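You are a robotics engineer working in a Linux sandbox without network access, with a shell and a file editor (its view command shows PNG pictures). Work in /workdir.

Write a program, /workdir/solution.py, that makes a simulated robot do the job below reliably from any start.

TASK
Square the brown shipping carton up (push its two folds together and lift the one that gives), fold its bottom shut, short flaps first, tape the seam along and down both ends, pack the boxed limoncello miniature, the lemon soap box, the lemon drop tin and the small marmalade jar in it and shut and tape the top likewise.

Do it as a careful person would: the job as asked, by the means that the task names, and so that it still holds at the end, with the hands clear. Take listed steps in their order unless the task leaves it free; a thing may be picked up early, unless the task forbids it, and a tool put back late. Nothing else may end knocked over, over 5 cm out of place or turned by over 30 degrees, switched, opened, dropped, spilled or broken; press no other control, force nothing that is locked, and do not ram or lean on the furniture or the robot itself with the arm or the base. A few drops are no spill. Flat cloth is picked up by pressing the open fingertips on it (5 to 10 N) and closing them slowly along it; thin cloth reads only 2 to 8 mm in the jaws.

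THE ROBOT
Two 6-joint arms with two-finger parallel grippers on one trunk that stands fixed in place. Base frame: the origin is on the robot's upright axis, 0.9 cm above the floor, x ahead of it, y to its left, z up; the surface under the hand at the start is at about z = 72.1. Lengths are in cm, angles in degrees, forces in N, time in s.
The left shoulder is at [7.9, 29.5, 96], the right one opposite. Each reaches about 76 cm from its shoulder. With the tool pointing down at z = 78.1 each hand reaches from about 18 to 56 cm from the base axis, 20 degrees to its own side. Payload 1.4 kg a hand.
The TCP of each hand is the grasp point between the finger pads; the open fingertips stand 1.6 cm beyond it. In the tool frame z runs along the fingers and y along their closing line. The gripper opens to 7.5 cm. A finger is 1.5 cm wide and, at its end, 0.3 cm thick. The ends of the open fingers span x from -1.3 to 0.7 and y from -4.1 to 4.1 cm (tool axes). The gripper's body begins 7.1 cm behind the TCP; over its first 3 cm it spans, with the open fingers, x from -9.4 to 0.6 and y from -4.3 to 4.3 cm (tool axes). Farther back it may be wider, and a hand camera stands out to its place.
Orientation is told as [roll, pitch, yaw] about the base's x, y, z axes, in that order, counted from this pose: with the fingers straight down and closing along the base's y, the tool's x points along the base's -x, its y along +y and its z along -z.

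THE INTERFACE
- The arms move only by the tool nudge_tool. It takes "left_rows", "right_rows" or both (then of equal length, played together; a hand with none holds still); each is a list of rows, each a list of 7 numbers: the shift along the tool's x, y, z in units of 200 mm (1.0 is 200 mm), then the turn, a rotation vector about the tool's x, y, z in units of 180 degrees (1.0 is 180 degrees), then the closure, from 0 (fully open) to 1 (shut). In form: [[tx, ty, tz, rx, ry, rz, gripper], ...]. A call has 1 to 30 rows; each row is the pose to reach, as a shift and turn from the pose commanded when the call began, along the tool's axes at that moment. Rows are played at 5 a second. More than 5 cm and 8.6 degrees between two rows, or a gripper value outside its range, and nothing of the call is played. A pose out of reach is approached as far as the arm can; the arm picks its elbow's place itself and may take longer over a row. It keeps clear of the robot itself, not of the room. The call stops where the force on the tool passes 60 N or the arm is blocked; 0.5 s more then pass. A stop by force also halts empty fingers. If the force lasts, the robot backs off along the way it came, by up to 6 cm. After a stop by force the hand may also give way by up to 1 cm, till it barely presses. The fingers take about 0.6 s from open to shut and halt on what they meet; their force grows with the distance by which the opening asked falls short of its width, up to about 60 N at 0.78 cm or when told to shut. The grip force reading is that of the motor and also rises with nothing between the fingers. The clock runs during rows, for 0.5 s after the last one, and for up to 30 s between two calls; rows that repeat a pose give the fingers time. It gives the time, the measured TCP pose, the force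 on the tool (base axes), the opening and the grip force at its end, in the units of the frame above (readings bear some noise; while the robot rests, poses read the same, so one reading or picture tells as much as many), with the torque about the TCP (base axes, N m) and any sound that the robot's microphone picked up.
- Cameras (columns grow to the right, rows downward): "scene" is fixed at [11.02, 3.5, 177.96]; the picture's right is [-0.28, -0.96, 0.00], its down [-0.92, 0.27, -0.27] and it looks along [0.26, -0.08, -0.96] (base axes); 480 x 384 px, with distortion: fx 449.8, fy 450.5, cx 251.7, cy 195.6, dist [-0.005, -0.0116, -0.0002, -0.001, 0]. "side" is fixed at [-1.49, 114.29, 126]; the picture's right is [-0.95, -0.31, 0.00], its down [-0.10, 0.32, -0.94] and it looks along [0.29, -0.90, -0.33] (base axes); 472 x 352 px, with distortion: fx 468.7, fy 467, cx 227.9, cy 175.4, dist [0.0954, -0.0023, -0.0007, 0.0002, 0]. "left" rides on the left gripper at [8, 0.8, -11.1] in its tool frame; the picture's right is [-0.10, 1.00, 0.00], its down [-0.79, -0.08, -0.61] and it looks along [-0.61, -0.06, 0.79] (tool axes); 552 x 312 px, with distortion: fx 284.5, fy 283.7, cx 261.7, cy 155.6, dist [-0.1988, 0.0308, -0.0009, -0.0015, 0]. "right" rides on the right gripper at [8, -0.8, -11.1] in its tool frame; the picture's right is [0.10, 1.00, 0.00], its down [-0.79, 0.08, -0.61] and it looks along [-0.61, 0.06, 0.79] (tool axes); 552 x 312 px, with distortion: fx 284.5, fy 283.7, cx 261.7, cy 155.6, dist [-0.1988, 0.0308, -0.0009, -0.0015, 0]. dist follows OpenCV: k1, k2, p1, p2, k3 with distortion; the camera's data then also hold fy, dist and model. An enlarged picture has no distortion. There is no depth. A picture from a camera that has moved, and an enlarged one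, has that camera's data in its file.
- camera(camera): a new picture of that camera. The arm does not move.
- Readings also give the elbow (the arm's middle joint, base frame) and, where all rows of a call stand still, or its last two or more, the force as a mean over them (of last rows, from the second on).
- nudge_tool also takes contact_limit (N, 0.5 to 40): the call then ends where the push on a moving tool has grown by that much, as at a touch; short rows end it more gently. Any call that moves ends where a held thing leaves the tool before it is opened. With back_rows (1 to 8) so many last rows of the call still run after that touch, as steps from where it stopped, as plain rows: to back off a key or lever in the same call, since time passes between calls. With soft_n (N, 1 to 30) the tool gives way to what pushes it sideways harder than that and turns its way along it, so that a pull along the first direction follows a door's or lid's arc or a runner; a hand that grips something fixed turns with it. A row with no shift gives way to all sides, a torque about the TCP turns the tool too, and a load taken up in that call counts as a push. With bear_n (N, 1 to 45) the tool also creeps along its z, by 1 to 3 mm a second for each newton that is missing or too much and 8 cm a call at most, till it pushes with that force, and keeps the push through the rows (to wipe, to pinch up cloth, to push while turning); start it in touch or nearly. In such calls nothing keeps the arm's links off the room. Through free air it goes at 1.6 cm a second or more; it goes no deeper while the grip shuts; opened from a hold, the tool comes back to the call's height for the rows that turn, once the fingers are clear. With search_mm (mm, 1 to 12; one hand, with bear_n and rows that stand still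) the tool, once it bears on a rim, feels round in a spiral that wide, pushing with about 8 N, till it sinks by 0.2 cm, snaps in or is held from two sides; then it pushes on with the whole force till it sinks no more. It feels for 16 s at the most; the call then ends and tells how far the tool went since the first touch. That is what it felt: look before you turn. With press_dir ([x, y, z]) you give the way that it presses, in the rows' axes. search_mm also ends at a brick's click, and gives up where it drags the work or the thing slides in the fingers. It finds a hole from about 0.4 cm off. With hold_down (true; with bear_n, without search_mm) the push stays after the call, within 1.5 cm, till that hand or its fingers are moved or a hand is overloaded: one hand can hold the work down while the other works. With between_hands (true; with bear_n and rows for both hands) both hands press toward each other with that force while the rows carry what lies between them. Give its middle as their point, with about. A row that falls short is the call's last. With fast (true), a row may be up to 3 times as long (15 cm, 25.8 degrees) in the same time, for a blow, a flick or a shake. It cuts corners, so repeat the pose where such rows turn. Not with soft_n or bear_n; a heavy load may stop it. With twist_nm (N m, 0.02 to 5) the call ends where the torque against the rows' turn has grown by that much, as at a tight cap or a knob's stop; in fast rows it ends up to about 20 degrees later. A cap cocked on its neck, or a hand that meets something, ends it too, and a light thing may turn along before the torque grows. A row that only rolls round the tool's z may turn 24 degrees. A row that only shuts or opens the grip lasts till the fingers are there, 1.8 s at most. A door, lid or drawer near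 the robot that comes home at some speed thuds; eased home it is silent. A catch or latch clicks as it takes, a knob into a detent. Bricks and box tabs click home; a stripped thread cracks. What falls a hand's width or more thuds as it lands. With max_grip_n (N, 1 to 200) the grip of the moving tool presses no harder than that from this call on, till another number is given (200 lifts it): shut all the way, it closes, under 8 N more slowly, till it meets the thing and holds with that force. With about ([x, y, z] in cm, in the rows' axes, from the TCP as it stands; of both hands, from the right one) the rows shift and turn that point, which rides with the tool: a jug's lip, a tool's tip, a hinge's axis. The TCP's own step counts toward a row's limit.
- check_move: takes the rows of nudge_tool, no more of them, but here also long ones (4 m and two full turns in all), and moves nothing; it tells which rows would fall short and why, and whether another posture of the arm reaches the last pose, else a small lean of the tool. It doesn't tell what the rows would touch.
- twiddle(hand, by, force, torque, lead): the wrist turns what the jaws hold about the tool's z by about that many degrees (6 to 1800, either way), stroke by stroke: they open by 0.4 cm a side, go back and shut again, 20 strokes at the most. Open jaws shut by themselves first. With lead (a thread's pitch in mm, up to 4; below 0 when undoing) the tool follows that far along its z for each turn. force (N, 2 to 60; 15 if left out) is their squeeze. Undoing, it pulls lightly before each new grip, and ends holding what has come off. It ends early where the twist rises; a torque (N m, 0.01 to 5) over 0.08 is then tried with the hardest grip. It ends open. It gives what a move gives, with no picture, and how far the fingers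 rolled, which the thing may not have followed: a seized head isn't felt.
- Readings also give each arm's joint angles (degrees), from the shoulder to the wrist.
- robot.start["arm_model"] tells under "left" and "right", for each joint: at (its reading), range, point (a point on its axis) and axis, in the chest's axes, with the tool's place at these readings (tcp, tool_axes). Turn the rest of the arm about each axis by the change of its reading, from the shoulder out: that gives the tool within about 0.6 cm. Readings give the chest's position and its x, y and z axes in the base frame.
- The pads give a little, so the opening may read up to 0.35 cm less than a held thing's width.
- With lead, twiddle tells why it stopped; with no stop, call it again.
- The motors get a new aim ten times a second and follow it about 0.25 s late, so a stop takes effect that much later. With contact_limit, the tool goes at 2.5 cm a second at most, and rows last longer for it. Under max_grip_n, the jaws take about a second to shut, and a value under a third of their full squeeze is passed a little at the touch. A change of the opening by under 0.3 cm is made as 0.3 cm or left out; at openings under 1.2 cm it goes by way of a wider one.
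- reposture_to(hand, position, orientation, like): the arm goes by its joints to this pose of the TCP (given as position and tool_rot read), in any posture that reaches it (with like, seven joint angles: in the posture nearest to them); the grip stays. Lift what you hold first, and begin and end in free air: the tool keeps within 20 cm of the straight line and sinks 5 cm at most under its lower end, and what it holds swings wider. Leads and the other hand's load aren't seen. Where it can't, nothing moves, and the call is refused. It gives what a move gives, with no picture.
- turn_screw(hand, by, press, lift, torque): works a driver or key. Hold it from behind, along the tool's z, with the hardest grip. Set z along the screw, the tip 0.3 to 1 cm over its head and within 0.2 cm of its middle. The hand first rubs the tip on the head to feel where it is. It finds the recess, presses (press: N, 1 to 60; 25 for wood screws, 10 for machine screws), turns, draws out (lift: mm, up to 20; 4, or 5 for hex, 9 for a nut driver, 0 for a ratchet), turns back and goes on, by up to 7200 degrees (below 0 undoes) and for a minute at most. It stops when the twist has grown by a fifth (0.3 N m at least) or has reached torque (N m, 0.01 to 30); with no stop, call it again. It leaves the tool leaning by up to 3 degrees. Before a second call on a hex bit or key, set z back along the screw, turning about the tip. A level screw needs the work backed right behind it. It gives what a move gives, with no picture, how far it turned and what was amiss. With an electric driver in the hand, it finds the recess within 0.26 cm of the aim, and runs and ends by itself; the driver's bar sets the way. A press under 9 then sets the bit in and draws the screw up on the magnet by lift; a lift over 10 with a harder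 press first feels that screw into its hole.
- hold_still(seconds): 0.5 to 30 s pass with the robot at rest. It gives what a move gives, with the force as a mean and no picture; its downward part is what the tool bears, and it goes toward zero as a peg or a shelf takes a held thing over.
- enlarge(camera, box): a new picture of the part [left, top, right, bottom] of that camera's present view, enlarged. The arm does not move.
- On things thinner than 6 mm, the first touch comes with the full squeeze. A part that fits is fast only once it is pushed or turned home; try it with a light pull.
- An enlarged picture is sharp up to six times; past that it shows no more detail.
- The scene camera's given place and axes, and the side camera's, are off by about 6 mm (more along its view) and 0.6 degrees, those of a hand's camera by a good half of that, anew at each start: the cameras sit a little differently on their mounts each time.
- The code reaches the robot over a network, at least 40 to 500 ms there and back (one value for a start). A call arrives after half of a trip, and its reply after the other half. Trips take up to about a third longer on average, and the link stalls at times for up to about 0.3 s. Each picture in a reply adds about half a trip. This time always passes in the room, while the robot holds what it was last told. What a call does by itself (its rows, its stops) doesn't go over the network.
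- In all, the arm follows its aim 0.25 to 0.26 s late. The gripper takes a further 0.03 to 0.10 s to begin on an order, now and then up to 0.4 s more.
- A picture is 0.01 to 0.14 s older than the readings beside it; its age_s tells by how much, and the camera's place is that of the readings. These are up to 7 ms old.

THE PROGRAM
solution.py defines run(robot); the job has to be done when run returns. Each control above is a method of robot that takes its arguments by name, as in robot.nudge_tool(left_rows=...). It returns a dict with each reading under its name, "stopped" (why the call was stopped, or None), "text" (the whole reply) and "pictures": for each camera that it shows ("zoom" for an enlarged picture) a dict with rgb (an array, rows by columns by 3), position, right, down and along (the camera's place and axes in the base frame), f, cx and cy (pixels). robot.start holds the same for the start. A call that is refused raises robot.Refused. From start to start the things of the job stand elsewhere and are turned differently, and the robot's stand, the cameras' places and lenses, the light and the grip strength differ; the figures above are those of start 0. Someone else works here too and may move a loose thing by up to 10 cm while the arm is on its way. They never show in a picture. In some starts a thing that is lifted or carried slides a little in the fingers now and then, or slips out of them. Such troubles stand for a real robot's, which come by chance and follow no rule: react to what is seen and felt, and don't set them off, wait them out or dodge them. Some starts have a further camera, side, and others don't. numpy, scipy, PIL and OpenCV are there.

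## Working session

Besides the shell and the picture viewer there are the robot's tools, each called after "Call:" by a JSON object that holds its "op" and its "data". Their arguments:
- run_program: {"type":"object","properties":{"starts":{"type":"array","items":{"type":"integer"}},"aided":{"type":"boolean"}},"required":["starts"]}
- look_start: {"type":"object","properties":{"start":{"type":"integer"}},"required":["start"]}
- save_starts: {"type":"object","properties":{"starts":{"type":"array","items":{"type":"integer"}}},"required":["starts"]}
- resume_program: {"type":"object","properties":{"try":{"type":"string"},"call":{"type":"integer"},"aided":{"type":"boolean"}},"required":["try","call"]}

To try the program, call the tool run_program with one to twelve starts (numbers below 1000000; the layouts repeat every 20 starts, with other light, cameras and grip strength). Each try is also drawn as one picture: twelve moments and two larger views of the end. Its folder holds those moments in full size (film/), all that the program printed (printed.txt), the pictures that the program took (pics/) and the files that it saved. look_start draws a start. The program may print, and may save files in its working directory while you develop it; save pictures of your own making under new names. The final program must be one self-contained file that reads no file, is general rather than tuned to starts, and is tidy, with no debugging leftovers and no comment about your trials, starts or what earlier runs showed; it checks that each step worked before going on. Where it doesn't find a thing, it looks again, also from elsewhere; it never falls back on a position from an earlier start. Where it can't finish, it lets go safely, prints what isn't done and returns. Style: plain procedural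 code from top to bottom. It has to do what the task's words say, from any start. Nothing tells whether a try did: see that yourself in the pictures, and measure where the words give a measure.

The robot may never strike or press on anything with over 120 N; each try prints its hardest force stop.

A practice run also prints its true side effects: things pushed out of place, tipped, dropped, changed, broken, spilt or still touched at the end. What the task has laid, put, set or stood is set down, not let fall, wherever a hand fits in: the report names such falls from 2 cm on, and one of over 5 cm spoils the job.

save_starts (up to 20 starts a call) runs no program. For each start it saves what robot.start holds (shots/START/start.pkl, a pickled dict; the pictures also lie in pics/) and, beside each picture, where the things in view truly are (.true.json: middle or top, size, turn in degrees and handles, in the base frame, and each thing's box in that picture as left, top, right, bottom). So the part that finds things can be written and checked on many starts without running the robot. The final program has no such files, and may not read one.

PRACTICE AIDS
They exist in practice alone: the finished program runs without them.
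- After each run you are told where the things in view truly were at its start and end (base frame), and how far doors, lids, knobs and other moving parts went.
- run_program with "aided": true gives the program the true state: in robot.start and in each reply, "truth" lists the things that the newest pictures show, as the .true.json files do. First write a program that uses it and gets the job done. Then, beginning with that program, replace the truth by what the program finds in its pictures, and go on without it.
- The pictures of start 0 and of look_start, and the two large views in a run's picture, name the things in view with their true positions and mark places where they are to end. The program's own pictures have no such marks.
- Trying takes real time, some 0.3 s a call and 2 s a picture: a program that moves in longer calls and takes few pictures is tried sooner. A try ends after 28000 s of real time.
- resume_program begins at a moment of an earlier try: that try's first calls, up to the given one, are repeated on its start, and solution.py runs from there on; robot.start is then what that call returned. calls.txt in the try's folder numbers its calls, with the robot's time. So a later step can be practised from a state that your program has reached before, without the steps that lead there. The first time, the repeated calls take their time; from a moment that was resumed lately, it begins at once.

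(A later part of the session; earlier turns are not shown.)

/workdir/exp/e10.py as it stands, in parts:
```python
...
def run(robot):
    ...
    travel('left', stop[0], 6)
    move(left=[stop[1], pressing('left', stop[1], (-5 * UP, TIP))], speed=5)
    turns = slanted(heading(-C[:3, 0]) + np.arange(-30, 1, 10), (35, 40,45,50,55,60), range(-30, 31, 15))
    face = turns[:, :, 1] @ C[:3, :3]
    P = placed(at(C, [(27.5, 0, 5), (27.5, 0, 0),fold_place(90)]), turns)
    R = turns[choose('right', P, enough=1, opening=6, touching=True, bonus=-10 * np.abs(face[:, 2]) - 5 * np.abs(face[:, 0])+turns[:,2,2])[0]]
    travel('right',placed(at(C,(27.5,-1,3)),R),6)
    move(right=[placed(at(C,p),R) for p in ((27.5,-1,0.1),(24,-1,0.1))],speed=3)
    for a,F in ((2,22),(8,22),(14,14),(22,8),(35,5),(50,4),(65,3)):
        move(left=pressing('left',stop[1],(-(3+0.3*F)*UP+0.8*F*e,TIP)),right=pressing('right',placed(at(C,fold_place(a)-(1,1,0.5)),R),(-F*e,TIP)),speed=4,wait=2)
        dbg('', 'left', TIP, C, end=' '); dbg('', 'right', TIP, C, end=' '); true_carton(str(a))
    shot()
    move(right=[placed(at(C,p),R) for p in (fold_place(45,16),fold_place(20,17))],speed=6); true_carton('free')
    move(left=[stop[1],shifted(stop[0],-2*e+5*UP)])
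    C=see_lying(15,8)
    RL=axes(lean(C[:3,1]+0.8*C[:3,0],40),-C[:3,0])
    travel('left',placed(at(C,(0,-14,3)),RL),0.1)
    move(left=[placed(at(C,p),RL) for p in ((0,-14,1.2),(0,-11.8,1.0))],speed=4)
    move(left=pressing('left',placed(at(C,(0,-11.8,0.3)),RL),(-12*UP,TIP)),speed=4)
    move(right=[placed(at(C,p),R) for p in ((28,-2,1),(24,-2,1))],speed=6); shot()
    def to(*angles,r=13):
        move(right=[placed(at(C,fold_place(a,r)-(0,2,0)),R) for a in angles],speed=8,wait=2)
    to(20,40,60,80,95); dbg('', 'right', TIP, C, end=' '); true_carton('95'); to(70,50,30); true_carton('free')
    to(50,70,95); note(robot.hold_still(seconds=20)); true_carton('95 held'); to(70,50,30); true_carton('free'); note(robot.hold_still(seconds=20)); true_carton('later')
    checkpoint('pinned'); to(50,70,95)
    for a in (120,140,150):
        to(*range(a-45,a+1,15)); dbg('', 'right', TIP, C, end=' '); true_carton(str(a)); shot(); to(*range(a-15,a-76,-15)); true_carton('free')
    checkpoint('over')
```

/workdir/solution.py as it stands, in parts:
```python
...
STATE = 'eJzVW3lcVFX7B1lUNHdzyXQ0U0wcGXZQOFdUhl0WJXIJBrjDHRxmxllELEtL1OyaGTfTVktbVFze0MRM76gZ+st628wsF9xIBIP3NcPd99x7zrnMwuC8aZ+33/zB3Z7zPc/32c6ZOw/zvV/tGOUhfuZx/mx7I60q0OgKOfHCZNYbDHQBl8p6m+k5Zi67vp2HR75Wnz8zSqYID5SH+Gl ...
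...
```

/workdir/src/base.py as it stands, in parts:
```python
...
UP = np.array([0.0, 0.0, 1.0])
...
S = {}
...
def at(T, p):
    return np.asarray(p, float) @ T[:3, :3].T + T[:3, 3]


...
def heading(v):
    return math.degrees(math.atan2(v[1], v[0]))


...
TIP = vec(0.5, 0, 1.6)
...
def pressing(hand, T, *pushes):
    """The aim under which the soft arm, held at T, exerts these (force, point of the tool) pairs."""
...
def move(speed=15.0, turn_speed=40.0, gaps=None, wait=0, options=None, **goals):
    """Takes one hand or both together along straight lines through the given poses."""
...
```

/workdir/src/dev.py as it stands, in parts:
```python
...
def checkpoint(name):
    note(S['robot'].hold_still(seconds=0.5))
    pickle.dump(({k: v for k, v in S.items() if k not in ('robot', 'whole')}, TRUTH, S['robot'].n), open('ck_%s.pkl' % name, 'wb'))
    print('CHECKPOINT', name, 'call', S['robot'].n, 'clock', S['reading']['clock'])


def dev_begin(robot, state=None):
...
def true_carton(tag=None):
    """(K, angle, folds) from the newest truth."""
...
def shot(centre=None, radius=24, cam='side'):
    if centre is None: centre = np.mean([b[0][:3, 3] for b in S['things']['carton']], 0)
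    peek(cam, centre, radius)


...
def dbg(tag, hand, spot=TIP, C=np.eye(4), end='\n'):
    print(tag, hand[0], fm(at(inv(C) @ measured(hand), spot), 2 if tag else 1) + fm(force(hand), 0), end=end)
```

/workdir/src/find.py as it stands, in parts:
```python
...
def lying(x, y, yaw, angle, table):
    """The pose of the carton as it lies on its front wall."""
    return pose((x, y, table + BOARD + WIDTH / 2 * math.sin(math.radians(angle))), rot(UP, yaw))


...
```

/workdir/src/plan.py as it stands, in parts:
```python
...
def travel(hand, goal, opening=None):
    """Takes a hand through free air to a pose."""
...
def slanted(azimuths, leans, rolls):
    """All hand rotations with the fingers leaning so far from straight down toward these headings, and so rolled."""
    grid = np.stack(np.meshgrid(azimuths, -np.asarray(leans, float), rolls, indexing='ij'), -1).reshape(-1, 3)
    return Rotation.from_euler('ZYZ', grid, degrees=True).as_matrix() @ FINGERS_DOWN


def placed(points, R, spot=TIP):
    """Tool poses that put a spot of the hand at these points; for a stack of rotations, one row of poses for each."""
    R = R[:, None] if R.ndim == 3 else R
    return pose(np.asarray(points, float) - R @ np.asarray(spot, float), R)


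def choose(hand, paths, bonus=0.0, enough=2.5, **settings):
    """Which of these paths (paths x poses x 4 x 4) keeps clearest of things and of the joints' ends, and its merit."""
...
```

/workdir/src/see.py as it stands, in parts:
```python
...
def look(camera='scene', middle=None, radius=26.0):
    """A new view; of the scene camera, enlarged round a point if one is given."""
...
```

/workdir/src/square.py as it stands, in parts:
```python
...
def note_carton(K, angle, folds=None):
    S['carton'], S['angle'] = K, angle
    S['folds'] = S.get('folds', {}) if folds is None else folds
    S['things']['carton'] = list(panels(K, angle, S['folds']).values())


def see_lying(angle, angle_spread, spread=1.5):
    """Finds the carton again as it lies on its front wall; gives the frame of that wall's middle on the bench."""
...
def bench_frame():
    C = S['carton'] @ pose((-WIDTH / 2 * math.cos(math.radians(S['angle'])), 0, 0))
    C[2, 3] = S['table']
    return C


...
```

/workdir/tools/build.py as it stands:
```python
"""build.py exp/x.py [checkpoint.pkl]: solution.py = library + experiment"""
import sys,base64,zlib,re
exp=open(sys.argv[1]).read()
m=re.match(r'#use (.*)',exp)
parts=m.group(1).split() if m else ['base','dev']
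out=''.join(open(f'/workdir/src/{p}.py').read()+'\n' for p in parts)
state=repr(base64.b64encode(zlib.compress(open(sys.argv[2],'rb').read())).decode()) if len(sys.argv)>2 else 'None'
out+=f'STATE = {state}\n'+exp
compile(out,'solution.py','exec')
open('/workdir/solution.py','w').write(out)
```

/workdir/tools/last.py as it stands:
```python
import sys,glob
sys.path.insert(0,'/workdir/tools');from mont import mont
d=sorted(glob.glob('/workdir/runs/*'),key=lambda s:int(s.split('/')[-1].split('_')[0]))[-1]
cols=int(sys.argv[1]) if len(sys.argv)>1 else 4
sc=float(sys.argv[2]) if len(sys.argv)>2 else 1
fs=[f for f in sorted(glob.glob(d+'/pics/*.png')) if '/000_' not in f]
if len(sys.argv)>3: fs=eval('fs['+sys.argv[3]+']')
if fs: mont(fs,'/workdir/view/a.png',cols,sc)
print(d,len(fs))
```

Call:
{"op": "resume_program", "data": {"try": "021_start15", "call": 83, "aided": true}}

```text
start 15: the program ran to its end; ended at 312 s after 40 calls; force stops 0; side effects: order carton front bottom is still touched; picture: runs/023_start15/film.png
truly, at the start (base frame, cm): brown shipping carton middle [49.6, -11.7, 72.2], turned -96.0 degrees; boxed limoncello miniature middle [62.2, 21.3, 74.7], turned 172.0 degrees; brown shipping carton inside top [45.1, -11.2, 79.9], turned -96.0 degrees; lemon soap box middle [63.9, 29.9, 74.3], turned 172.0 degrees; lemon drop tin middle [64.5, 9.8, 74.2], turned 169.0 degrees; small marmalade jar middle [55.7, 11.5, 74.8], turned 169.0 degrees; brown shipping carton front bottom flap middle [40.7, -10.8, 72.2], turned to 0.0 degrees (shut 90.0, open 0.0); brown shipping carton back bottom flap middle [39.2, -25.7, 73.1], turned to 0.0 degrees (shut 90.0, open 0.0); brown shipping carton left bottom flap middle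 [41.5, -7.3, 72.8], turned to 0.0 degrees (shut 90.0, open 0.0); brown shipping carton back wall middle [48.0, -26.6, 73.1], turned to 178.0 degrees (shut 90.0, open 0.0); brown shipping carton left wall middle [49.9, -8.2, 72.8], turned to 2.0 degrees (shut 90.0, open 0.0); terracotta tile middle [45.8, 64.3, 72.5], turned -88.0 degrees; brown shipping carton front top flap middle [58.4, -12.6, 72.2], turned to 0.0 degrees (shut 90.0, open 0.0); brown shipping carton left top flap middle [58.4, -9.1, 72.8], turned to 0.0 degrees (shut 90.0, open 0.0); brown shipping carton back top flap middle [56.9, -27.5, 73.1], turned to 0.0 degrees (shut 90.0, open 0.0); folded blue t-shirt middle [65.2, 64.1, 77.2], turned -87.0 degrees
truly, at the end (base frame, cm): brown shipping carton middle [53.5, -11.9, 72.2], turned -99.0 degrees; boxed limoncello miniature middle [62.2, 21.3, 74.7], turned 172.0 degrees; brown shipping carton inside top [49.1, -11.1, 79.9], turned -99.0 degrees; lemon soap box middle [63.9, 29.9, 74.3], turned 172.0 degrees; lemon drop tin middle [64.5, 9.8, 74.2], turned 169.0 degrees; small marmalade jar middle [55.7, 11.5, 74.8], turned 169.0 degrees; brown shipping carton front bottom flap middle [44.7, -10.4, 72.2], turned to -0.0 degrees (shut 90.0, open 0.0); brown shipping carton left bottom flap middle [45.6, -7.0, 72.8], turned to 0.1 degrees (shut 90.0, open 0.0); brown shipping carton back wall middle [51.0, -26.7, 73.1], turned to 178.0 degrees (shut 90.0, open 0.0); brown shipping carton left wall middle [54.0, -8.4, 72.8], turned to 2.0 degrees (shut 90.0, open 0.0); brown shipping carton back bottom flap middle [42.2, -25.2, 73.1], turned to 0.2 degrees (shut 90.0, open 0.0); brown shipping carton right bottom flap middle [42.1, -28.7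, 72.4], turned to -0.1 degrees (shut 90.0, open 0.0); brown shipping carton back top flap middle [59.8, -28.1, 73.1], turned to -0.0 degrees (shut 90.0, open 0.0); brown shipping carton left top flap middle [62.4, -9.8, 72.8], turned to 0.1 degrees (shut 90.0, open 0.0); brown shipping carton front top flap middle [62.2, -13.3, 72.2], turned to 0.1 degrees (shut 90.0, open 0.0); blue tape gun middle [56.7, -51.5, 74.9], turned -7.0 degrees
truly, parts that move: brown shipping carton front bottom flap turns from 90 (shut) to 0 (open) degrees: 0 at the start, 0 to 0 on the way, -0 at the end; brown shipping carton back bottom flap turns from 90 (shut) to 0 (open) degrees: 0 at the start, 0 to 0.5 on the way, 0.2 at the end; brown shipping carton left bottom flap turns from 90 (shut) to 0 (open) degrees: 0 at the start, 0 to 0.1 on the way, 0.1 at the end; brown shipping carton back wall turns from 90 (shut) to 0 (open) degrees: 178 at the start, 168.3 to 178 on the way, 178 at the end; brown shipping carton left wall turns from 90 (shut) to 0 (open) degrees: 2 at the start, 2 to 11.7 on the way, 2 at the end; brown shipping carton front top flap turns from 90 (shut) to 0 (open) degrees: 0 at the start, 0 to 0.1 on the way, 0.1 at the end; brown shipping carton left top flap turns from 90 (shut) to 0 (open) degrees: 0 at the start, 0 to 0.1 on the way, 0.1 at the end; brown shipping carton back top flap turns from 90 (shut) to 0 (open) degrees: 0 at the start, 0 to 0 on the way, -0 at the end
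   lying [ 51.5 -19.   71.9] [-97.7   2. ] share 0.83
   choose left 35 free 0.4 room 6 z [-0.07 -0.5  -0.87] q [ 28.  77.  39.  53.  62. -67.]
   choose right 88 free 4.5 room 12 z [ 0.08  0.57 -0.82] q [  2.  39.  76.  58.  56. -79.]
 l (-11.9 -0.8 0.5)(8 14 9)  r (24.8 -1.1 0.2)(-2 -19 0) [90] 2 carton (51.5 -18.2 72.6) e az -99 z 0.00 fz -0.00 nz 1.00 ang 2.0  
 l (-11.9 -0.8 0.4)(3 18 12)  r (24.7 -1.2 1.3)(-2 -20 1) [91] 8 carton (51.5 -18.2 73.2) e az -99 z -0.00 fz -0.00 nz 1.00 ang 6.2  
 l (-12.3 -0.8 0.4)(-1 13 9)  r (24.8 -1.4 2.7)(-2 -13 0) [92] 14 carton (51.5 -18.1 73.9) e az -99 z -0.00 fz -0.00 nz 1.00 ang 11.5  
 l (-12.5 -0.8 0.5)(1 9 7)  r (24.7 -1.3 4.9)(-5 -7 1) [93] 22 carton (51.6 -17.9 75.0) e az -99 z 0.06 fz 0.00 nz 1.00 ang 11.7  
 l (-12.8 -0.7 0.5)(4 6 7)  r (24.0 -0.5 7.8)(-1 -9 1) [94] 35 carton (51.8 -17.5 76.4) e az -98 z 0.14 fz 0.00 nz 0.99 ang 11.6  
 l (-13.8 -0.7 0.5)(-0 8 7)  r (22.3 -0.4 10.8)(-3 -9 3) [95] 50 carton (52.1 -16.2 77.9) e az -98 z 0.22 fz -0.00 nz 0.98 ang 11.6  
 l (-14.7 -0.5 0.5)(1 7 9)  r (20.5 0.0 13.3)(0 -11 3) [96] 65 carton (52.5 -14.8 79.1) e az -98 z 0.29 fz -0.00 nz 0.96 ang 11.7  
[98] free carton (51.0 -19.5 72.6) e az -99 z -0.00 fz 0.00 nz 1.00 ang 2.0  
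   lying [ 51.  -18.7  72.4] [-99.9   5.8] share 0.87
 r (9.9 -2.4 12.7)(-1 1 -0) [106] 95 carton (52.2 -19.2 72.6) e az -99 z -0.00 fz 0.00 nz 1.00 ang 2.0  
[107] free carton (52.2 -19.2 72.6) e az -99 z -0.00 fz 0.00 nz 1.00 ang 2.0  
[109] 95 held carton (52.2 -19.2 72.6) e az -99 z -0.00 fz 0.00 nz 1.00 ang 2.0  
[110] free carton (52.2 -19.2 72.6) e az -99 z -0.00 fz 0.00 nz 1.00 ang 2.0  
[111] later carton (52.2 -19.3 72.6) e az -99 z -0.00 fz 0.00 nz 1.00 ang 2.0  
CHECKPOINT pinned call 112 clock 279.3
 r (4.6 -2.2 11.3)(-2 1 -1) [114] 120 carton (52.2 -19.3 72.6) e az -99 z -0.00 fz 0.00 nz 1.00 ang 2.0  
[116] free carton (52.2 -19.3 72.6) e az -99 z -0.00 fz 0.00 nz 1.00 ang 2.0  
 r (1.1 -2.2 8.5)(-2 -1 0) [117] 140 carton (52.2 -19.3 72.6) e az -99 z -0.00 fz 0.00 nz 1.00 ang 2.0  
[119] free carton (52.2 -19.3 72.6) e az -99 z -0.00 fz 0.00 nz 1.00 ang 2.0  
 r (-0.2 -2.1 6.9)(-2 -0 2) [120] 150 carton (52.2 -19.3 72.6) e az -99 z -0.00 fz 0.00 nz 1.00 ang 2.0  
[122] free carton (52.2 -19.3 72.6) e az -99 z -0.00 fz 0.00 nz 1.00 ang 2.0  
CHECKPOINT over call 123 clock 311.9
```

```bash
cd /workdir && sed -i 's/((2,22),(8,22),(14,14),(22,8),(35,5),(50,4),(65,3))/((2,23),(12,23),(22,20),(35,15),(50,11),(65,9),(80,7))/; s/-(3+0.3\*F)\*UP+0.8\*F\*e/-10*UP+0.9*F*e/; s/see_lying(15,8)/see_lying(28,10)/' exp/e10.py && python3 tools/build.py exp/e10.py runs/021_start15/ck_crack.pkl
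```

```text
(no output)
```

Call:
{"op": "resume_program", "data": {"try": "021_start15", "call": 83, "aided": true}}

```text
start 15: the program ran to its end; ended at 315 s after 40 calls; force stops 0; side effects: order carton left bottom is still touched; picture: runs/024_start15/film.png
truly, at the start (base frame, cm): brown shipping carton middle [49.6, -11.7, 72.2], turned -96.0 degrees; boxed limoncello miniature middle [62.2, 21.3, 74.7], turned 172.0 degrees; brown shipping carton inside top [45.1, -11.2, 79.9], turned -96.0 degrees; lemon soap box middle [63.9, 29.9, 74.3], turned 172.0 degrees; lemon drop tin middle [64.5, 9.8, 74.2], turned 169.0 degrees; small marmalade jar middle [55.7, 11.5, 74.8], turned 169.0 degrees; brown shipping carton front bottom flap middle [40.7, -10.8, 72.2], turned to 0.0 degrees (shut 90.0, open 0.0); brown shipping carton back bottom flap middle [39.2, -25.7, 73.1], turned to 0.0 degrees (shut 90.0, open 0.0); brown shipping carton left bottom flap middle [41.5, -7.3, 72.8], turned to 0.0 degrees (shut 90.0, open 0.0); brown shipping carton back wall middle [48.0, -26.6, 73.1], turned to 178.0 degrees (shut 90.0, open 0.0); brown shipping carton left wall middle [49.9, -8.2, 72.8], turned to 2.0 degrees (shut 90.0, open 0.0); terracotta tile middle [45.8, 64.3, 72.5], turned -88.0 degrees; brown shipping carton front top flap middle [58.4, -12.6, 72.2], turned to 0.0 degrees (shut 90.0, open 0.0); brown shipping carton left top flap middle [58.4, -9.1, 72.8], turned to 0.0 degrees (shut 90.0, open 0.0); brown shipping carton back top flap middle [56.9, -27.5, 73.1], turned to 0.0 degrees (shut 90.0, open 0.0); folded blue t-shirt middle [65.2, 64.1, 77.2], turned -87.0 degrees
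truly, at the end (base frame, cm): brown shipping carton middle [51.9, -14.4, 72.2], turned -82.0 degrees; boxed limoncello miniature middle [62.2, 21.3, 74.7], turned 172.0 degrees; brown shipping carton inside top [47.5, -15.0, 79.9], turned -82.0 degrees; lemon soap box middle [63.9, 29.9, 74.3], turned 172.0 degrees; lemon drop tin middle [64.5, 9.8, 74.2], turned 169.0 degrees; small marmalade jar middle [55.7, 11.5, 74.8], turned 169.0 degrees; brown shipping carton left bottom flap middle [43.0, -12.1, 72.8], turned to 0.4 degrees (shut 90.0, open 0.0); brown shipping carton front bottom flap middle [43.2, -15.7, 72.2], turned to -0.0 degrees (shut 90.0, open 0.0); brown shipping carton left wall middle [51.4, -10.9, 72.8], turned to 2.0 degrees (shut 90.0, open 0.0); brown shipping carton back bottom flap middle [45.4, -30.5, 73.1], turned to 0.5 degrees (shut 90.0, open 0.0); brown shipping carton back wall middle [54.2, -29.2, 73.1], turned to 178.0 degrees (shut 90.0, open 0.0); brown shipping carton right bottom flap middle [46.3, -33.9, 72.4], turned to -0.1 degrees (shut 90.0, open 0.0); brown shipping carton left top flap middle [59.8, -9.6, 72.8], turned to 0.0 degrees (shut 90.0, open 0.0); brown shipping carton back top flap middle [62.9, -27.9, 73.1], turned to 0.0 degrees (shut 90.0, open 0.0); brown shipping carton front top flap middle [60.7, -13.1, 72.2], turned to 0.1 degrees (shut 90.0, open 0.0); blue tape gun middle [56.7, -51.5, 74.9], turned -7.0 degrees
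truly, parts that move: brown shipping carton front bottom flap turns from 90 (shut) to 0 (open) degrees: 0 at the start, -0.2 to 0 on the way, -0 at the end; brown shipping carton back bottom flap turns from 90 (shut) to 0 (open) degrees: 0 at the start, 0 to 0.5 on the way, 0.5 at the end; brown shipping carton left bottom flap turns from 90 (shut) to 0 (open) degrees: 0 at the start, 0 to 1 on the way, 0.4 at the end; brown shipping carton back wall turns from 90 (shut) to 0 (open) degrees: 178 at the start, 109.8 to 178 on the way, 178 at the end; brown shipping carton left wall turns from 90 (shut) to 0 (open) degrees: 2 at the start, 2 to 70.2 on the way, 2 at the end; brown shipping carton front top flap turns from 90 (shut) to 0 (open) degrees: 0 at the start, 0 to 0.1 on the way, 0.1 at the end; brown shipping carton left top flap turns from 90 (shut) to 0 (open) degrees: 0 at the start, 0 to 0 on the way, 0 at the end; brown shipping carton back top flap turns from 90 (shut) to 0 (open) degrees: 0 at the start, 0 to 0 on the way, 0 at the end
   lying [ 51.5 -19.   71.9] [-97.7   2. ] share 0.83
   choose left 35 free 0.4 room 6 z [-0.07 -0.5  -0.87] q [ 28.  77.  39.  53.  62. -67.]
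   choose right 88 free 4.5 room 12 z [ 0.08  0.57 -0.82] q [  2.  39.  76.  58.  56. -79.]
 l (-11.4 -0.9 0.5)(9 17 13)  r (25.1 -0.9 0.3)(-3 -22 0) [90] 2 carton (51.5 -18.5 72.6) e az -99 z 0.00 fz -0.00 nz 1.00 ang 2.0  
 l (-11.5 -0.9 0.4)(6 19 13)  r (24.7 -0.8 3.0)(-1 -22 2) [91] 12 carton (51.6 -18.3 74.0) e az -99 z -0.00 fz -0.00 nz 1.00 ang 12.6  
 l (-11.7 -0.9 0.4)(2 18 12)  r (23.8 -0.8 6.1)(-4 -20 6) [92] 22 carton (51.6 -17.8 75.6) e az -99 z 0.00 fz -0.00 nz 1.00 ang 25.2  
 l (-12.1 -0.9 0.5)(2 15 14)  r (21.7 -0.7 9.4)(-2 -15 8) [93] 35 carton (51.8 -16.7 77.3) e az -99 z -0.00 fz -0.00 nz 1.00 ang 40.9  
 l (-12.6 -1.1 0.1)(3 12 9)  r (16.7 -0.5 13.4)(-0 -7 8) [94] 50 carton (52.2 -14.2 79.3) e az -98 z -0.00 fz 0.00 nz 1.00 ang 67.2  
 l (-12.6 -1.0 0.0)(5 10 10)  r (16.4 -0.5 13.7)(-1 -10 5) [95] 65 carton (52.2 -14.1 79.4) e az -99 z 0.00 fz -0.00 nz 1.00 ang 68.5  
 l (-12.7 -0.9 -0.0)(-2 14 10)  r (15.9 -0.3 14.0)(-1 -15 3) [96] 80 carton (52.3 -14.0 79.4) e az -99 z 0.00 fz 0.00 nz 1.00 ang 70.2  
[98] free carton (51.5 -20.6 75.6) e az -99 z -0.00 fz 0.00 nz 1.00 ang 25.3  
   lying [ 51.5 -20.1  75.2] [-98.8  27.9] share 0.89
 r (9.9 -2.3 12.8)(2 -1 0) [106] 95 carton (53.0 -21.8 72.6) e az -81 z -0.00 fz -0.00 nz 1.00 ang 2.0  
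[107] free carton (53.0 -21.8 72.6) e az -81 z -0.00 fz -0.00 nz 1.00 ang 2.0  
[109] 95 held carton (53.0 -21.8 72.6) e az -81 z -0.00 fz -0.00 nz 1.00 ang 2.0  
[110] free carton (53.0 -21.8 72.6) e az -81 z -0.00 fz -0.00 nz 1.00 ang 2.0  
[111] later carton (53.0 -21.8 72.6) e az -81 z -0.00 fz -0.00 nz 1.00 ang 2.0  
CHECKPOINT pinned call 112 clock 281.9
 r (4.5 -2.1 11.3)(-1 -1 -0) [114] 120 carton (53.0 -21.8 72.6) e az -81 z -0.00 fz -0.00 nz 1.00 ang 2.0  
[116] free carton (53.0 -21.8 72.6) e az -81 z -0.00 fz -0.00 nz 1.00 ang 2.0  
 r (1.0 -2.0 8.6)(-1 -1 1) [117] 140 carton (53.0 -21.8 72.6) e az -81 z -0.00 fz -0.00 nz 1.00 ang 2.0  
[119] free carton (53.0 -21.8 72.6) e az -81 z -0.00 fz -0.00 nz 1.00 ang 2.0  
 r (-0.2 -2.1 6.8)(-2 -0 0) [120] 150 carton (53.0 -21.8 72.6) e az -81 z -0.00 fz -0.00 nz 1.00 ang 2.0  
[122] free carton (53.0 -21.8 72.6) e az -81 z -0.00 fz -0.00 nz 1.00 ang 2.0  
CHECKPOINT over call 123 clock 314.4
```

```bash
cd /workdir && python3 tools/last.py 4 1 '-3:'
```

```text
/workdir/runs/024_start15 3
```

View /workdir/view/a.png

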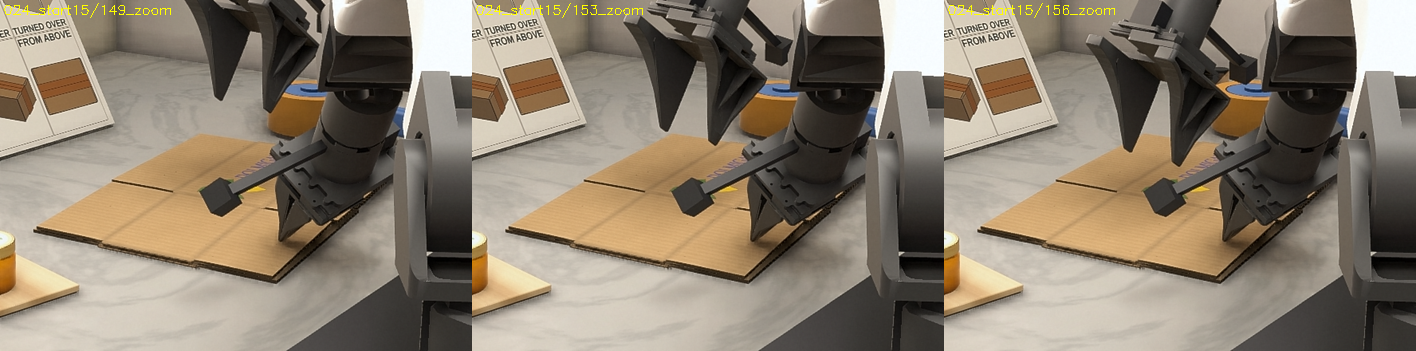

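```bash
cd /workdir && python3 - <<'E'
s=open('exp/e10.py').read()
a=s.index("    RL=axes"); b=s.index("    move(right=[placed(at(C,p),R) for p in ((28,-2,1)")
s=s[:a]+'''    S['R']=R; checkpoint('open')
    turns=slanted(heading(C[:3,1])-np.arange(0,51,10),(40,45,50,55,60),range(-90,91,15))
    RL=turns[choose('left',placed(at(C,[(2,-15,3),(2,-11.3,0.4)]),turns),enough=1.5,opening=0.1,touching=True)[0]]
    travel('left',placed(at(C,(2,-15,3)),RL),0.1)
    move(left=[placed(at(C,p),RL) for p in ((2,-14,1.5),(2,-11.3,1.5))],speed=4)
    move(left=pressing('left',placed(at(C,(2,-11.3,0.3)),RL),(-12*UP,TIP)),speed=4); true_carton('pinned')
'''+s[b:]
s=s.replace("            dbg('', 'left', TIP, C, end=' '); dbg('', 'right', TIP, C, end=' '); true_carton(str(a))\n","").replace("        dbg('', 'left', TIP, C, end=' '); dbg('', 'right', TIP, C, end=' '); true_carton(str(a))\n","")
open('exp/e10.py','w').write(s)
E
python3 tools/build.py exp/e10.py runs/021_start15/ck_crack.pkl
```

```text
(no output)
```

Call:
{"op": "resume_program", "data": {"try": "021_start15", "call": 83, "aided": true}}

```text
start 15: the program ran to its end; ended at 317 s after 41 calls; force stops 0; side effects: order carton front bottom is still touched; picture: runs/025_start15/film.png
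truly, at the start (base frame, cm): brown shipping carton middle [49.6, -11.7, 72.2], turned -96.0 degrees; boxed limoncello miniature middle [62.2, 21.3, 74.7], turned 172.0 degrees; brown shipping carton inside top [45.1, -11.2, 79.9], turned -96.0 degrees; lemon soap box middle [63.9, 29.9, 74.3], turned 172.0 degrees; lemon drop tin middle [64.5, 9.8, 74.2], turned 169.0 degrees; small marmalade jar middle [55.7, 11.5, 74.8], turned 169.0 degrees; brown shipping carton front bottom flap middle [40.7, -10.8, 72.2], turned to 0.0 degrees (shut 90.0, open 0.0); brown shipping carton back bottom flap middle [39.2, -25.7, 73.1], turned to 0.0 degrees (shut 90.0, open 0.0); brown shipping carton left bottom flap middle [41.5, -7.3, 72.8], turned to 0.0 degrees (shut 90.0, open 0.0); brown shipping carton back wall middle [48.0, -26.6, 73.1], turned to 178.0 degrees (shut 90.0, open 0.0); brown shipping carton left wall middle [49.9, -8.2, 72.8], turned to 2.0 degrees (shut 90.0, open 0.0); terracotta tile middle [45.8, 64.3, 72.5], turned -88.0 degrees; brown shipping carton front top flap middle [58.4, -12.6, 72.2], turned to 0.0 degrees (shut 90.0, open 0.0); brown shipping carton left top flap middle [58.4, -9.1, 72.8], turned to 0.0 degrees (shut 90.0, open 0.0); brown shipping carton back top flap middle [56.9, -27.5, 73.1], turned to 0.0 degrees (shut 90.0, open 0.0); folded blue t-shirt middle [65.2, 64.1, 77.2], turned -87.0 degrees
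truly, at the end (base frame, cm): brown shipping carton middle [53.6, -12.3, 72.2], turned -94.0 degrees; boxed limoncello miniature middle [62.2, 21.3, 74.7], turned 172.0 degrees; brown shipping carton inside top [49.2, -11.9, 79.9], turned -94.0 degrees; lemon soap box middle [63.9, 29.9, 74.3], turned 172.0 degrees; lemon drop tin middle [64.5, 9.8, 74.2], turned 169.0 degrees; small marmalade jar middle [55.7, 11.5, 74.8], turned 169.0 degrees; brown shipping carton front bottom flap middle [44.8, -11.6, 72.2], turned to -0.0 degrees (shut 90.0, open 0.0); brown shipping carton right bottom flap middle [44.3, -22.7, 79.9], turned to 1.5 degrees (shut 90.0, open 0.0); brown shipping carton right wall middle [52.8, -23.4, 79.9], turned to 89.8 degrees (shut 90.0, open 0.0); brown shipping carton back bottom flap middle [44.8, -11.6, 87.5], turned to 0.5 degrees (shut 90.0, open 0.0); brown shipping carton right top flap middle [61.3, -24.1, 79.9], turned to -0.0 degrees (shut 90.0, open 0.0); brown shipping carton left bottom flap middle [46.0, -0.5, 79.9], turned to 0.6 degrees (shut 90.0, open 0.0); brown shipping carton back wall middle [53.6, -12.3, 87.6], turned to 90.2 degrees (shut 90.0, open 0.0); brown shipping carton left wall middle [54.5, -1.1, 79.9], turned to 89.8 degrees (shut 90.0, open 0.0); brown shipping carton back top flap middle [62.5, -13.0, 87.6], turned to 0.0 degrees (shut 90.0, open 0.0); brown shipping carton front top flap middle [62.5, -12.9, 72.2], turned to 0.1 degrees (shut 90.0, open 0.0)
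truly, parts that move: brown shipping carton front bottom flap turns from 90 (shut) to 0 (open) degrees: 0 at the start, 0 to 0.1 on the way, -0 at the end; brown shipping carton back bottom flap turns from 90 (shut) to 0 (open) degrees: 0 at the start, 0 to 0.5 on the way, 0.5 at the end; brown shipping carton left bottom flap turns from 90 (shut) to 0 (open) degrees: 0 at the start, 0 to 0.6 on the way, 0.6 at the end; brown shipping carton back wall turns from 90 (shut) to 0 (open) degrees: 178 at the start, 45 to 178 on the way, 90.2 at the end; brown shipping carton left wall turns from 90 (shut) to 0 (open) degrees: 2 at the start, 2 to 135 on the way, 89.8 at the end; brown shipping carton front top flap turns from 90 (shut) to 0 (open) degrees: 0 at the start, 0 to 0.1 on the way, 0.1 at the end; brown shipping carton left top flap turns from 90 (shut) to 0 (open) degrees: 0 at the start, 0 to 0 on the way, 0 at the end; brown shipping carton back top flap turns from 90 (shut) to 0 (open) degrees: 0 at the start, 0 to 0 on the way, 0 at the end
   lying [ 51.5 -19.   71.9] [-97.7   2. ] share 0.83
   choose left 35 free 0.4 room 6 z [-0.07 -0.5  -0.87] q [ 28.  77.  39.  53.  62. -67.]
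   choose right 88 free 4.5 room 12 z [ 0.08  0.57 -0.82] q [  2.  39.  76.  58.  56. -79.]
[98] free carton (51.5 -20.5 75.6) e az -99 z -0.00 fz 0.00 nz 1.00 ang 25.3  
   lying [ 51.5 -20.   75.2] [-98.7  27.9] share 0.89
CHECKPOINT open call 101 clock 211.4
   choose left 376 free 2.7 room 57 z [ 0.67 -0.37 -0.64] q [ 63.  61.  92. -18. 115. -51.]
[104] pinned carton (51.7 -20.6 75.6) e az -98 z 0.00 fz -0.00 nz 1.00 ang 25.2  
 r (10.9 -2.3 12.2)(0 -1 -1) [107] 95 carton (53.1 -12.9 79.8) e az -97 z 0.00 fz 0.00 nz 1.00 ang 94.3  
[108] free carton (52.3 -19.1 77.3) e az -97 z -0.00 fz -0.00 nz 1.00 ang 40.7  
[110] 95 held carton (53.1 -12.8 79.8) e az -97 z -0.00 fz -0.00 nz 1.00 ang 94.7  
[111] free carton (52.3 -19.0 77.3) e az -97 z -0.00 fz -0.00 nz 1.00 ang 40.8  
[112] later carton (52.3 -19.0 77.3) e az -97 z -0.00 fz -0.00 nz 1.00 ang 40.8  
CHECKPOINT pinned call 113 clock 284.3
 r (5.2 -2.0 11.3)(0 -1 1) [115] 120 carton (53.5 -9.7 78.9) e az -97 z -0.00 fz 0.00 nz 1.00 ang 119.8  
[117] free carton (52.6 -16.8 79.1) e az -97 z 0.00 fz -0.00 nz 1.00 ang 62.9  
 r (2.2 -2.2 9.2)(-3 -3 4) [118] 140 carton (53.7 -8.1 77.7) e az -97 z 0.00 fz 0.00 nz 1.00 ang 135.0  rb=2
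[120] free carton (53.0 -14.2 79.8) e az -97 z -0.00 fz -0.00 nz 1.00 ang 84.1  rb=2
 r (1.0 -1.5 9.2)(-4 -5 11) [121] 150 carton (54.0 -7.0 77.7) e az -94 z 0.00 fz -0.00 nz 1.00 ang 135.0  rb=2
[123] free carton (53.6 -12.3 79.9) e az -94 z 0.00 fz 0.00 nz 1.00 ang 89.8  rb=2
CHECKPOINT over call 124 clock 316.9
```

```bash
cd /workdir && cat > exp/e11.py <<'E'
#use base plan see find square dev
def run(robot):
    robot=dev_begin(robot,STATE); S['whole']=look()
    C=bench_frame(); note_carton(lying(*at(C,(0,1,0))[:2],heading(C[:3,0])+3,90,S['table']),90); C=see_lying(90,3)
    def back(a,r=5): return at(C,(7.5,-5.05-r*math.cos(math.radians(a))-0.5*math.sin(math.radians(a)),15.5-r*math.sin(math.radians(a))+0.5*math.cos(math.radians(a))))
    def right(a,r=5): return at(C,(11.2-r*math.sin(math.radians(a))+0.5*math.cos(math.radians(a)),-4.7-r*math.cos(math.radians(a))-0.5*math.sin(math.radians(a)),10))
    for fn,az,leans in ((right,np.arange(0,41,10),(50,55,60)),(back,np.arange(-20,41,10),(60,65,70))):
        turns=slanted(heading(C[:3,1])+az,leans,range(-90,91,15))
        R=turns[choose('right',placed([fn(a) for a in (-20,45,90,140)],turns),boxes=[],opening=0.1)[0]]
        travel('right',placed(fn(-25),R),0.1)
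        for a in (30,60,90,120,145) if fn is right else (45,90,120):
            move(right=[placed(fn(b),R) for b in np.linspace(max(0,a-75),a,5)],speed=6,wait=2); dbg('', 'right', TIP, C, end=' '); true_carton(str(a))
            if a>100: shot()
            move(right=[placed(fn(b),R) for b in np.linspace(a,max(-20,a-90),5)],speed=8,wait=2); true_carton('free')
        shot()
        S['folds']=true_carton()[2]; note_carton(S['carton'],90)
E
python3 tools/build.py exp/e11.py runs/025_start15/ck_over.pkl
```

```text
(no output)
```

Call:
{"op": "resume_program", "data": {"try": "025_start15", "call": 124, "aided": true}}

```text
start 15: the program ran to its end; ended at 377 s after 25 calls; force stops 0; side effects: order carton back bottom is still touched; order carton front bottom is still touched; picture: runs/026_start15/film.png
truly, at the start (base frame, cm): brown shipping carton middle [49.6, -11.7, 72.2], turned -96.0 degrees; boxed limoncello miniature middle [62.2, 21.3, 74.7], turned 172.0 degrees; brown shipping carton inside top [45.1, -11.2, 79.9], turned -96.0 degrees; lemon soap box middle [63.9, 29.9, 74.3], turned 172.0 degrees; lemon drop tin middle [64.5, 9.8, 74.2], turned 169.0 degrees; small marmalade jar middle [55.7, 11.5, 74.8], turned 169.0 degrees; brown shipping carton front bottom flap middle [40.7, -10.8, 72.2], turned to 0.0 degrees (shut 90.0, open 0.0); brown shipping carton back bottom flap middle [39.2, -25.7, 73.1], turned to 0.0 degrees (shut 90.0, open 0.0); brown shipping carton left bottom flap middle [41.5, -7.3, 72.8], turned to 0.0 degrees (shut 90.0, open 0.0); brown shipping carton back wall middle [48.0, -26.6, 73.1], turned to 178.0 degrees (shut 90.0, open 0.0); brown shipping carton left wall middle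 [49.9, -8.2, 72.8], turned to 2.0 degrees (shut 90.0, open 0.0); terracotta tile middle [45.8, 64.3, 72.5], turned -88.0 degrees; brown shipping carton front top flap middle [58.4, -12.6, 72.2], turned to 0.0 degrees (shut 90.0, open 0.0); brown shipping carton left top flap middle [58.4, -9.1, 72.8], turned to 0.0 degrees (shut 90.0, open 0.0); brown shipping carton back top flap middle [56.9, -27.5, 73.1], turned to 0.0 degrees (shut 90.0, open 0.0); folded blue t-shirt middle [65.2, 64.1, 77.2], turned -87.0 degrees
truly, at the end (base frame, cm): brown shipping carton middle [54.1, -11.6, 72.2], turned -92.0 degrees; boxed limoncello miniature middle [62.2, 21.3, 74.7], turned 172.0 degrees; brown shipping carton inside top [49.6, -11.5, 79.9], turned -92.0 degrees; lemon soap box middle [63.9, 29.9, 74.3], turned 172.0 degrees; lemon drop tin middle [64.5, 9.8, 74.2], turned 169.0 degrees; small marmalade jar middle [55.7, 11.5, 74.8], turned 169.0 degrees; brown shipping carton back bottom flap middle [44.9, -19.6, 84.9], turned to 1.6 degrees (shut 90.0, open 0.0); brown shipping carton front bottom flap middle [45.2, -11.3, 72.2], turned to -0.0 degrees (shut 90.0, open 0.0); brown shipping carton right bottom flap middle [45.1, -26.6, 78.5], turned to 0.5 degrees (shut 90.0, open 0.0); brown shipping carton left bottom flap middle [45.8, -4.4, 78.7], turned to 0.6 degrees (shut 90.0, open 0.0); brown shipping carton back wall middle [53.8, -19.9, 85.1], turned to 123.6 degrees (shut 90.0, open 0.0); brown shipping carton right wall middle [53.6, -26.9, 78.5], turned to 56.4 degrees (shut 90.0, open 0.0); brown shipping carton left wall middle [54.3, -4.6, 78.7], turned to 56.4 degrees (shut 90.0, open 0.0); brown shipping carton back top flap middle [62.7,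 -20.2, 85.1], turned to 0.0 degrees (shut 90.0, open 0.0); brown shipping carton front top flap middle [62.9, -11.9, 72.2], turned to 0.1 degrees (shut 90.0, open 0.0); brown shipping carton right top flap middle [62.1, -27.2, 78.5], turned to -0.0 degrees (shut 90.0, open 0.0)
truly, parts that move: brown shipping carton front bottom flap turns from 90 (shut) to 0 (open) degrees: 0 at the start, 0 to 0.1 on the way, -0 at the end; brown shipping carton back bottom flap turns from 90 (shut) to 0 (open) degrees: 0 at the start, 0 to 2.3 on the way, 1.6 at the end; brown shipping carton left bottom flap turns from 90 (shut) to 0 (open) degrees: 0 at the start, 0 to 0.6 on the way, 0.6 at the end; brown shipping carton back wall turns from 90 (shut) to 0 (open) degrees: 178 at the start, 45 to 178 on the way, 123.6 at the end; brown shipping carton left wall turns from 90 (shut) to 0 (open) degrees: 2 at the start, 2 to 135 on the way, 56.4 at the end; brown shipping carton front top flap turns from 90 (shut) to 0 (open) degrees: 0 at the start, 0 to 0.1 on the way, 0.1 at the end; brown shipping carton left top flap turns from 90 (shut) to 0 (open) degrees: 0 at the start, 0 to 0 on the way, 0 at the end; brown shipping carton back top flap turns from 90 (shut) to 0 (open) degrees: 0 at the start, 0 to 0 on the way, 0 at the end
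   lying [ 53.7 -12.   79.2] [-94.2  89.5] share 0.74
   choose right 195 free 3.0 room 32 z [ 0.62  0.45 -0.64] q [  7.  27. 121. -14.  68. -20.]
 r (9.5 -9.5 9.8)(-1 -1 1) [128] 30 carton (53.8 -10.7 79.7) e az -94 z -0.00 fz -0.00 nz 1.00 ang 102.3  rb=2
[129] free carton (53.6 -12.3 79.9) e az -94 z 0.00 fz 0.00 nz 1.00 ang 89.9  rb=2
 r (7.5 -7.7 9.9)(-2 -1 0) [130] 60 carton (53.9 -9.4 79.3) e az -94 z 0.00 fz -0.00 nz 1.00 ang 112.2  rb=2
[131] free carton (53.6 -12.3 79.9) e az -94 z 0.00 fz 0.00 nz 1.00 ang 89.8  rb=2
 r (6.4 -5.5 9.6)(-2 -0 1) [132] 90 carton (53.9 -8.8 79.0) e az -94 z 0.00 fz 0.00 nz 1.00 ang 117.8  rb=2
[133] free carton (53.7 -12.0 79.9) e az -94 z 0.00 fz 0.00 nz 1.00 ang 92.2  rb=2
 r (6.7 -2.9 10.1)(-2 -1 2) [134] 120 carton (53.9 -8.9 79.1) e az -94 z 0.00 fz 0.00 nz 1.00 ang 116.5  rb=2
[136] free carton (53.8 -10.3 79.6) e az -94 z 0.00 fz 0.00 nz 1.00 ang 104.9  rb=2
 r (7.8 -1.0 10.1)(-2 -0 1) [137] 145 carton (53.9 -9.6 79.4) e az -94 z 0.00 fz -0.00 nz 1.00 ang 111.1  rb=2
[139] free carton (53.9 -9.3 79.3) e az -94 z -0.00 fz -0.00 nz 1.00 ang 113.5  rb=2
   choose right 264 free 2.6 room 28 z [ 0.7   0.51 -0.5 ] q [  3.  25. 129. -29.  62.  -3.]
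 r (7.1 -7.9 13.8)(0 0 2) [142] 45 carton (53.4 -15.9 78.9) e az -94 z -0.00 fz 0.00 nz 1.00 ang 60.6  rb=1 bb=2
[143] free carton (53.4 -16.2 78.8) e az -94 z -0.00 fz 0.00 nz 1.00 ang 58.8  bb=2
 r (7.4 -5.2 11.0)(-1 -1 2) [144] 90 carton (53.3 -17.7 77.5) e az -94 z 0.00 fz -0.00 nz 1.00 ang 43.0  bb=2
[145] free carton (53.4 -16.1 78.8) e az -94 z -0.00 fz 0.00 nz 1.00 ang 58.7  bb=2
 r (7.6 -4.2 10.3)(-8 -0 2) [146] 120 carton (53.9 -17.4 77.1) e az -92 z -0.00 fz -0.00 nz 1.00 ang 39.5  bb=2
[148] free carton (53.9 -15.8 78.6) e az -92 z -0.00 fz 0.00 nz 1.00 ang 56.4  bb=2
```

```bash
cd /workdir && python3 tools/last.py 3 1 '-5:'
```

```text
/workdir/runs/026_start15 5
```

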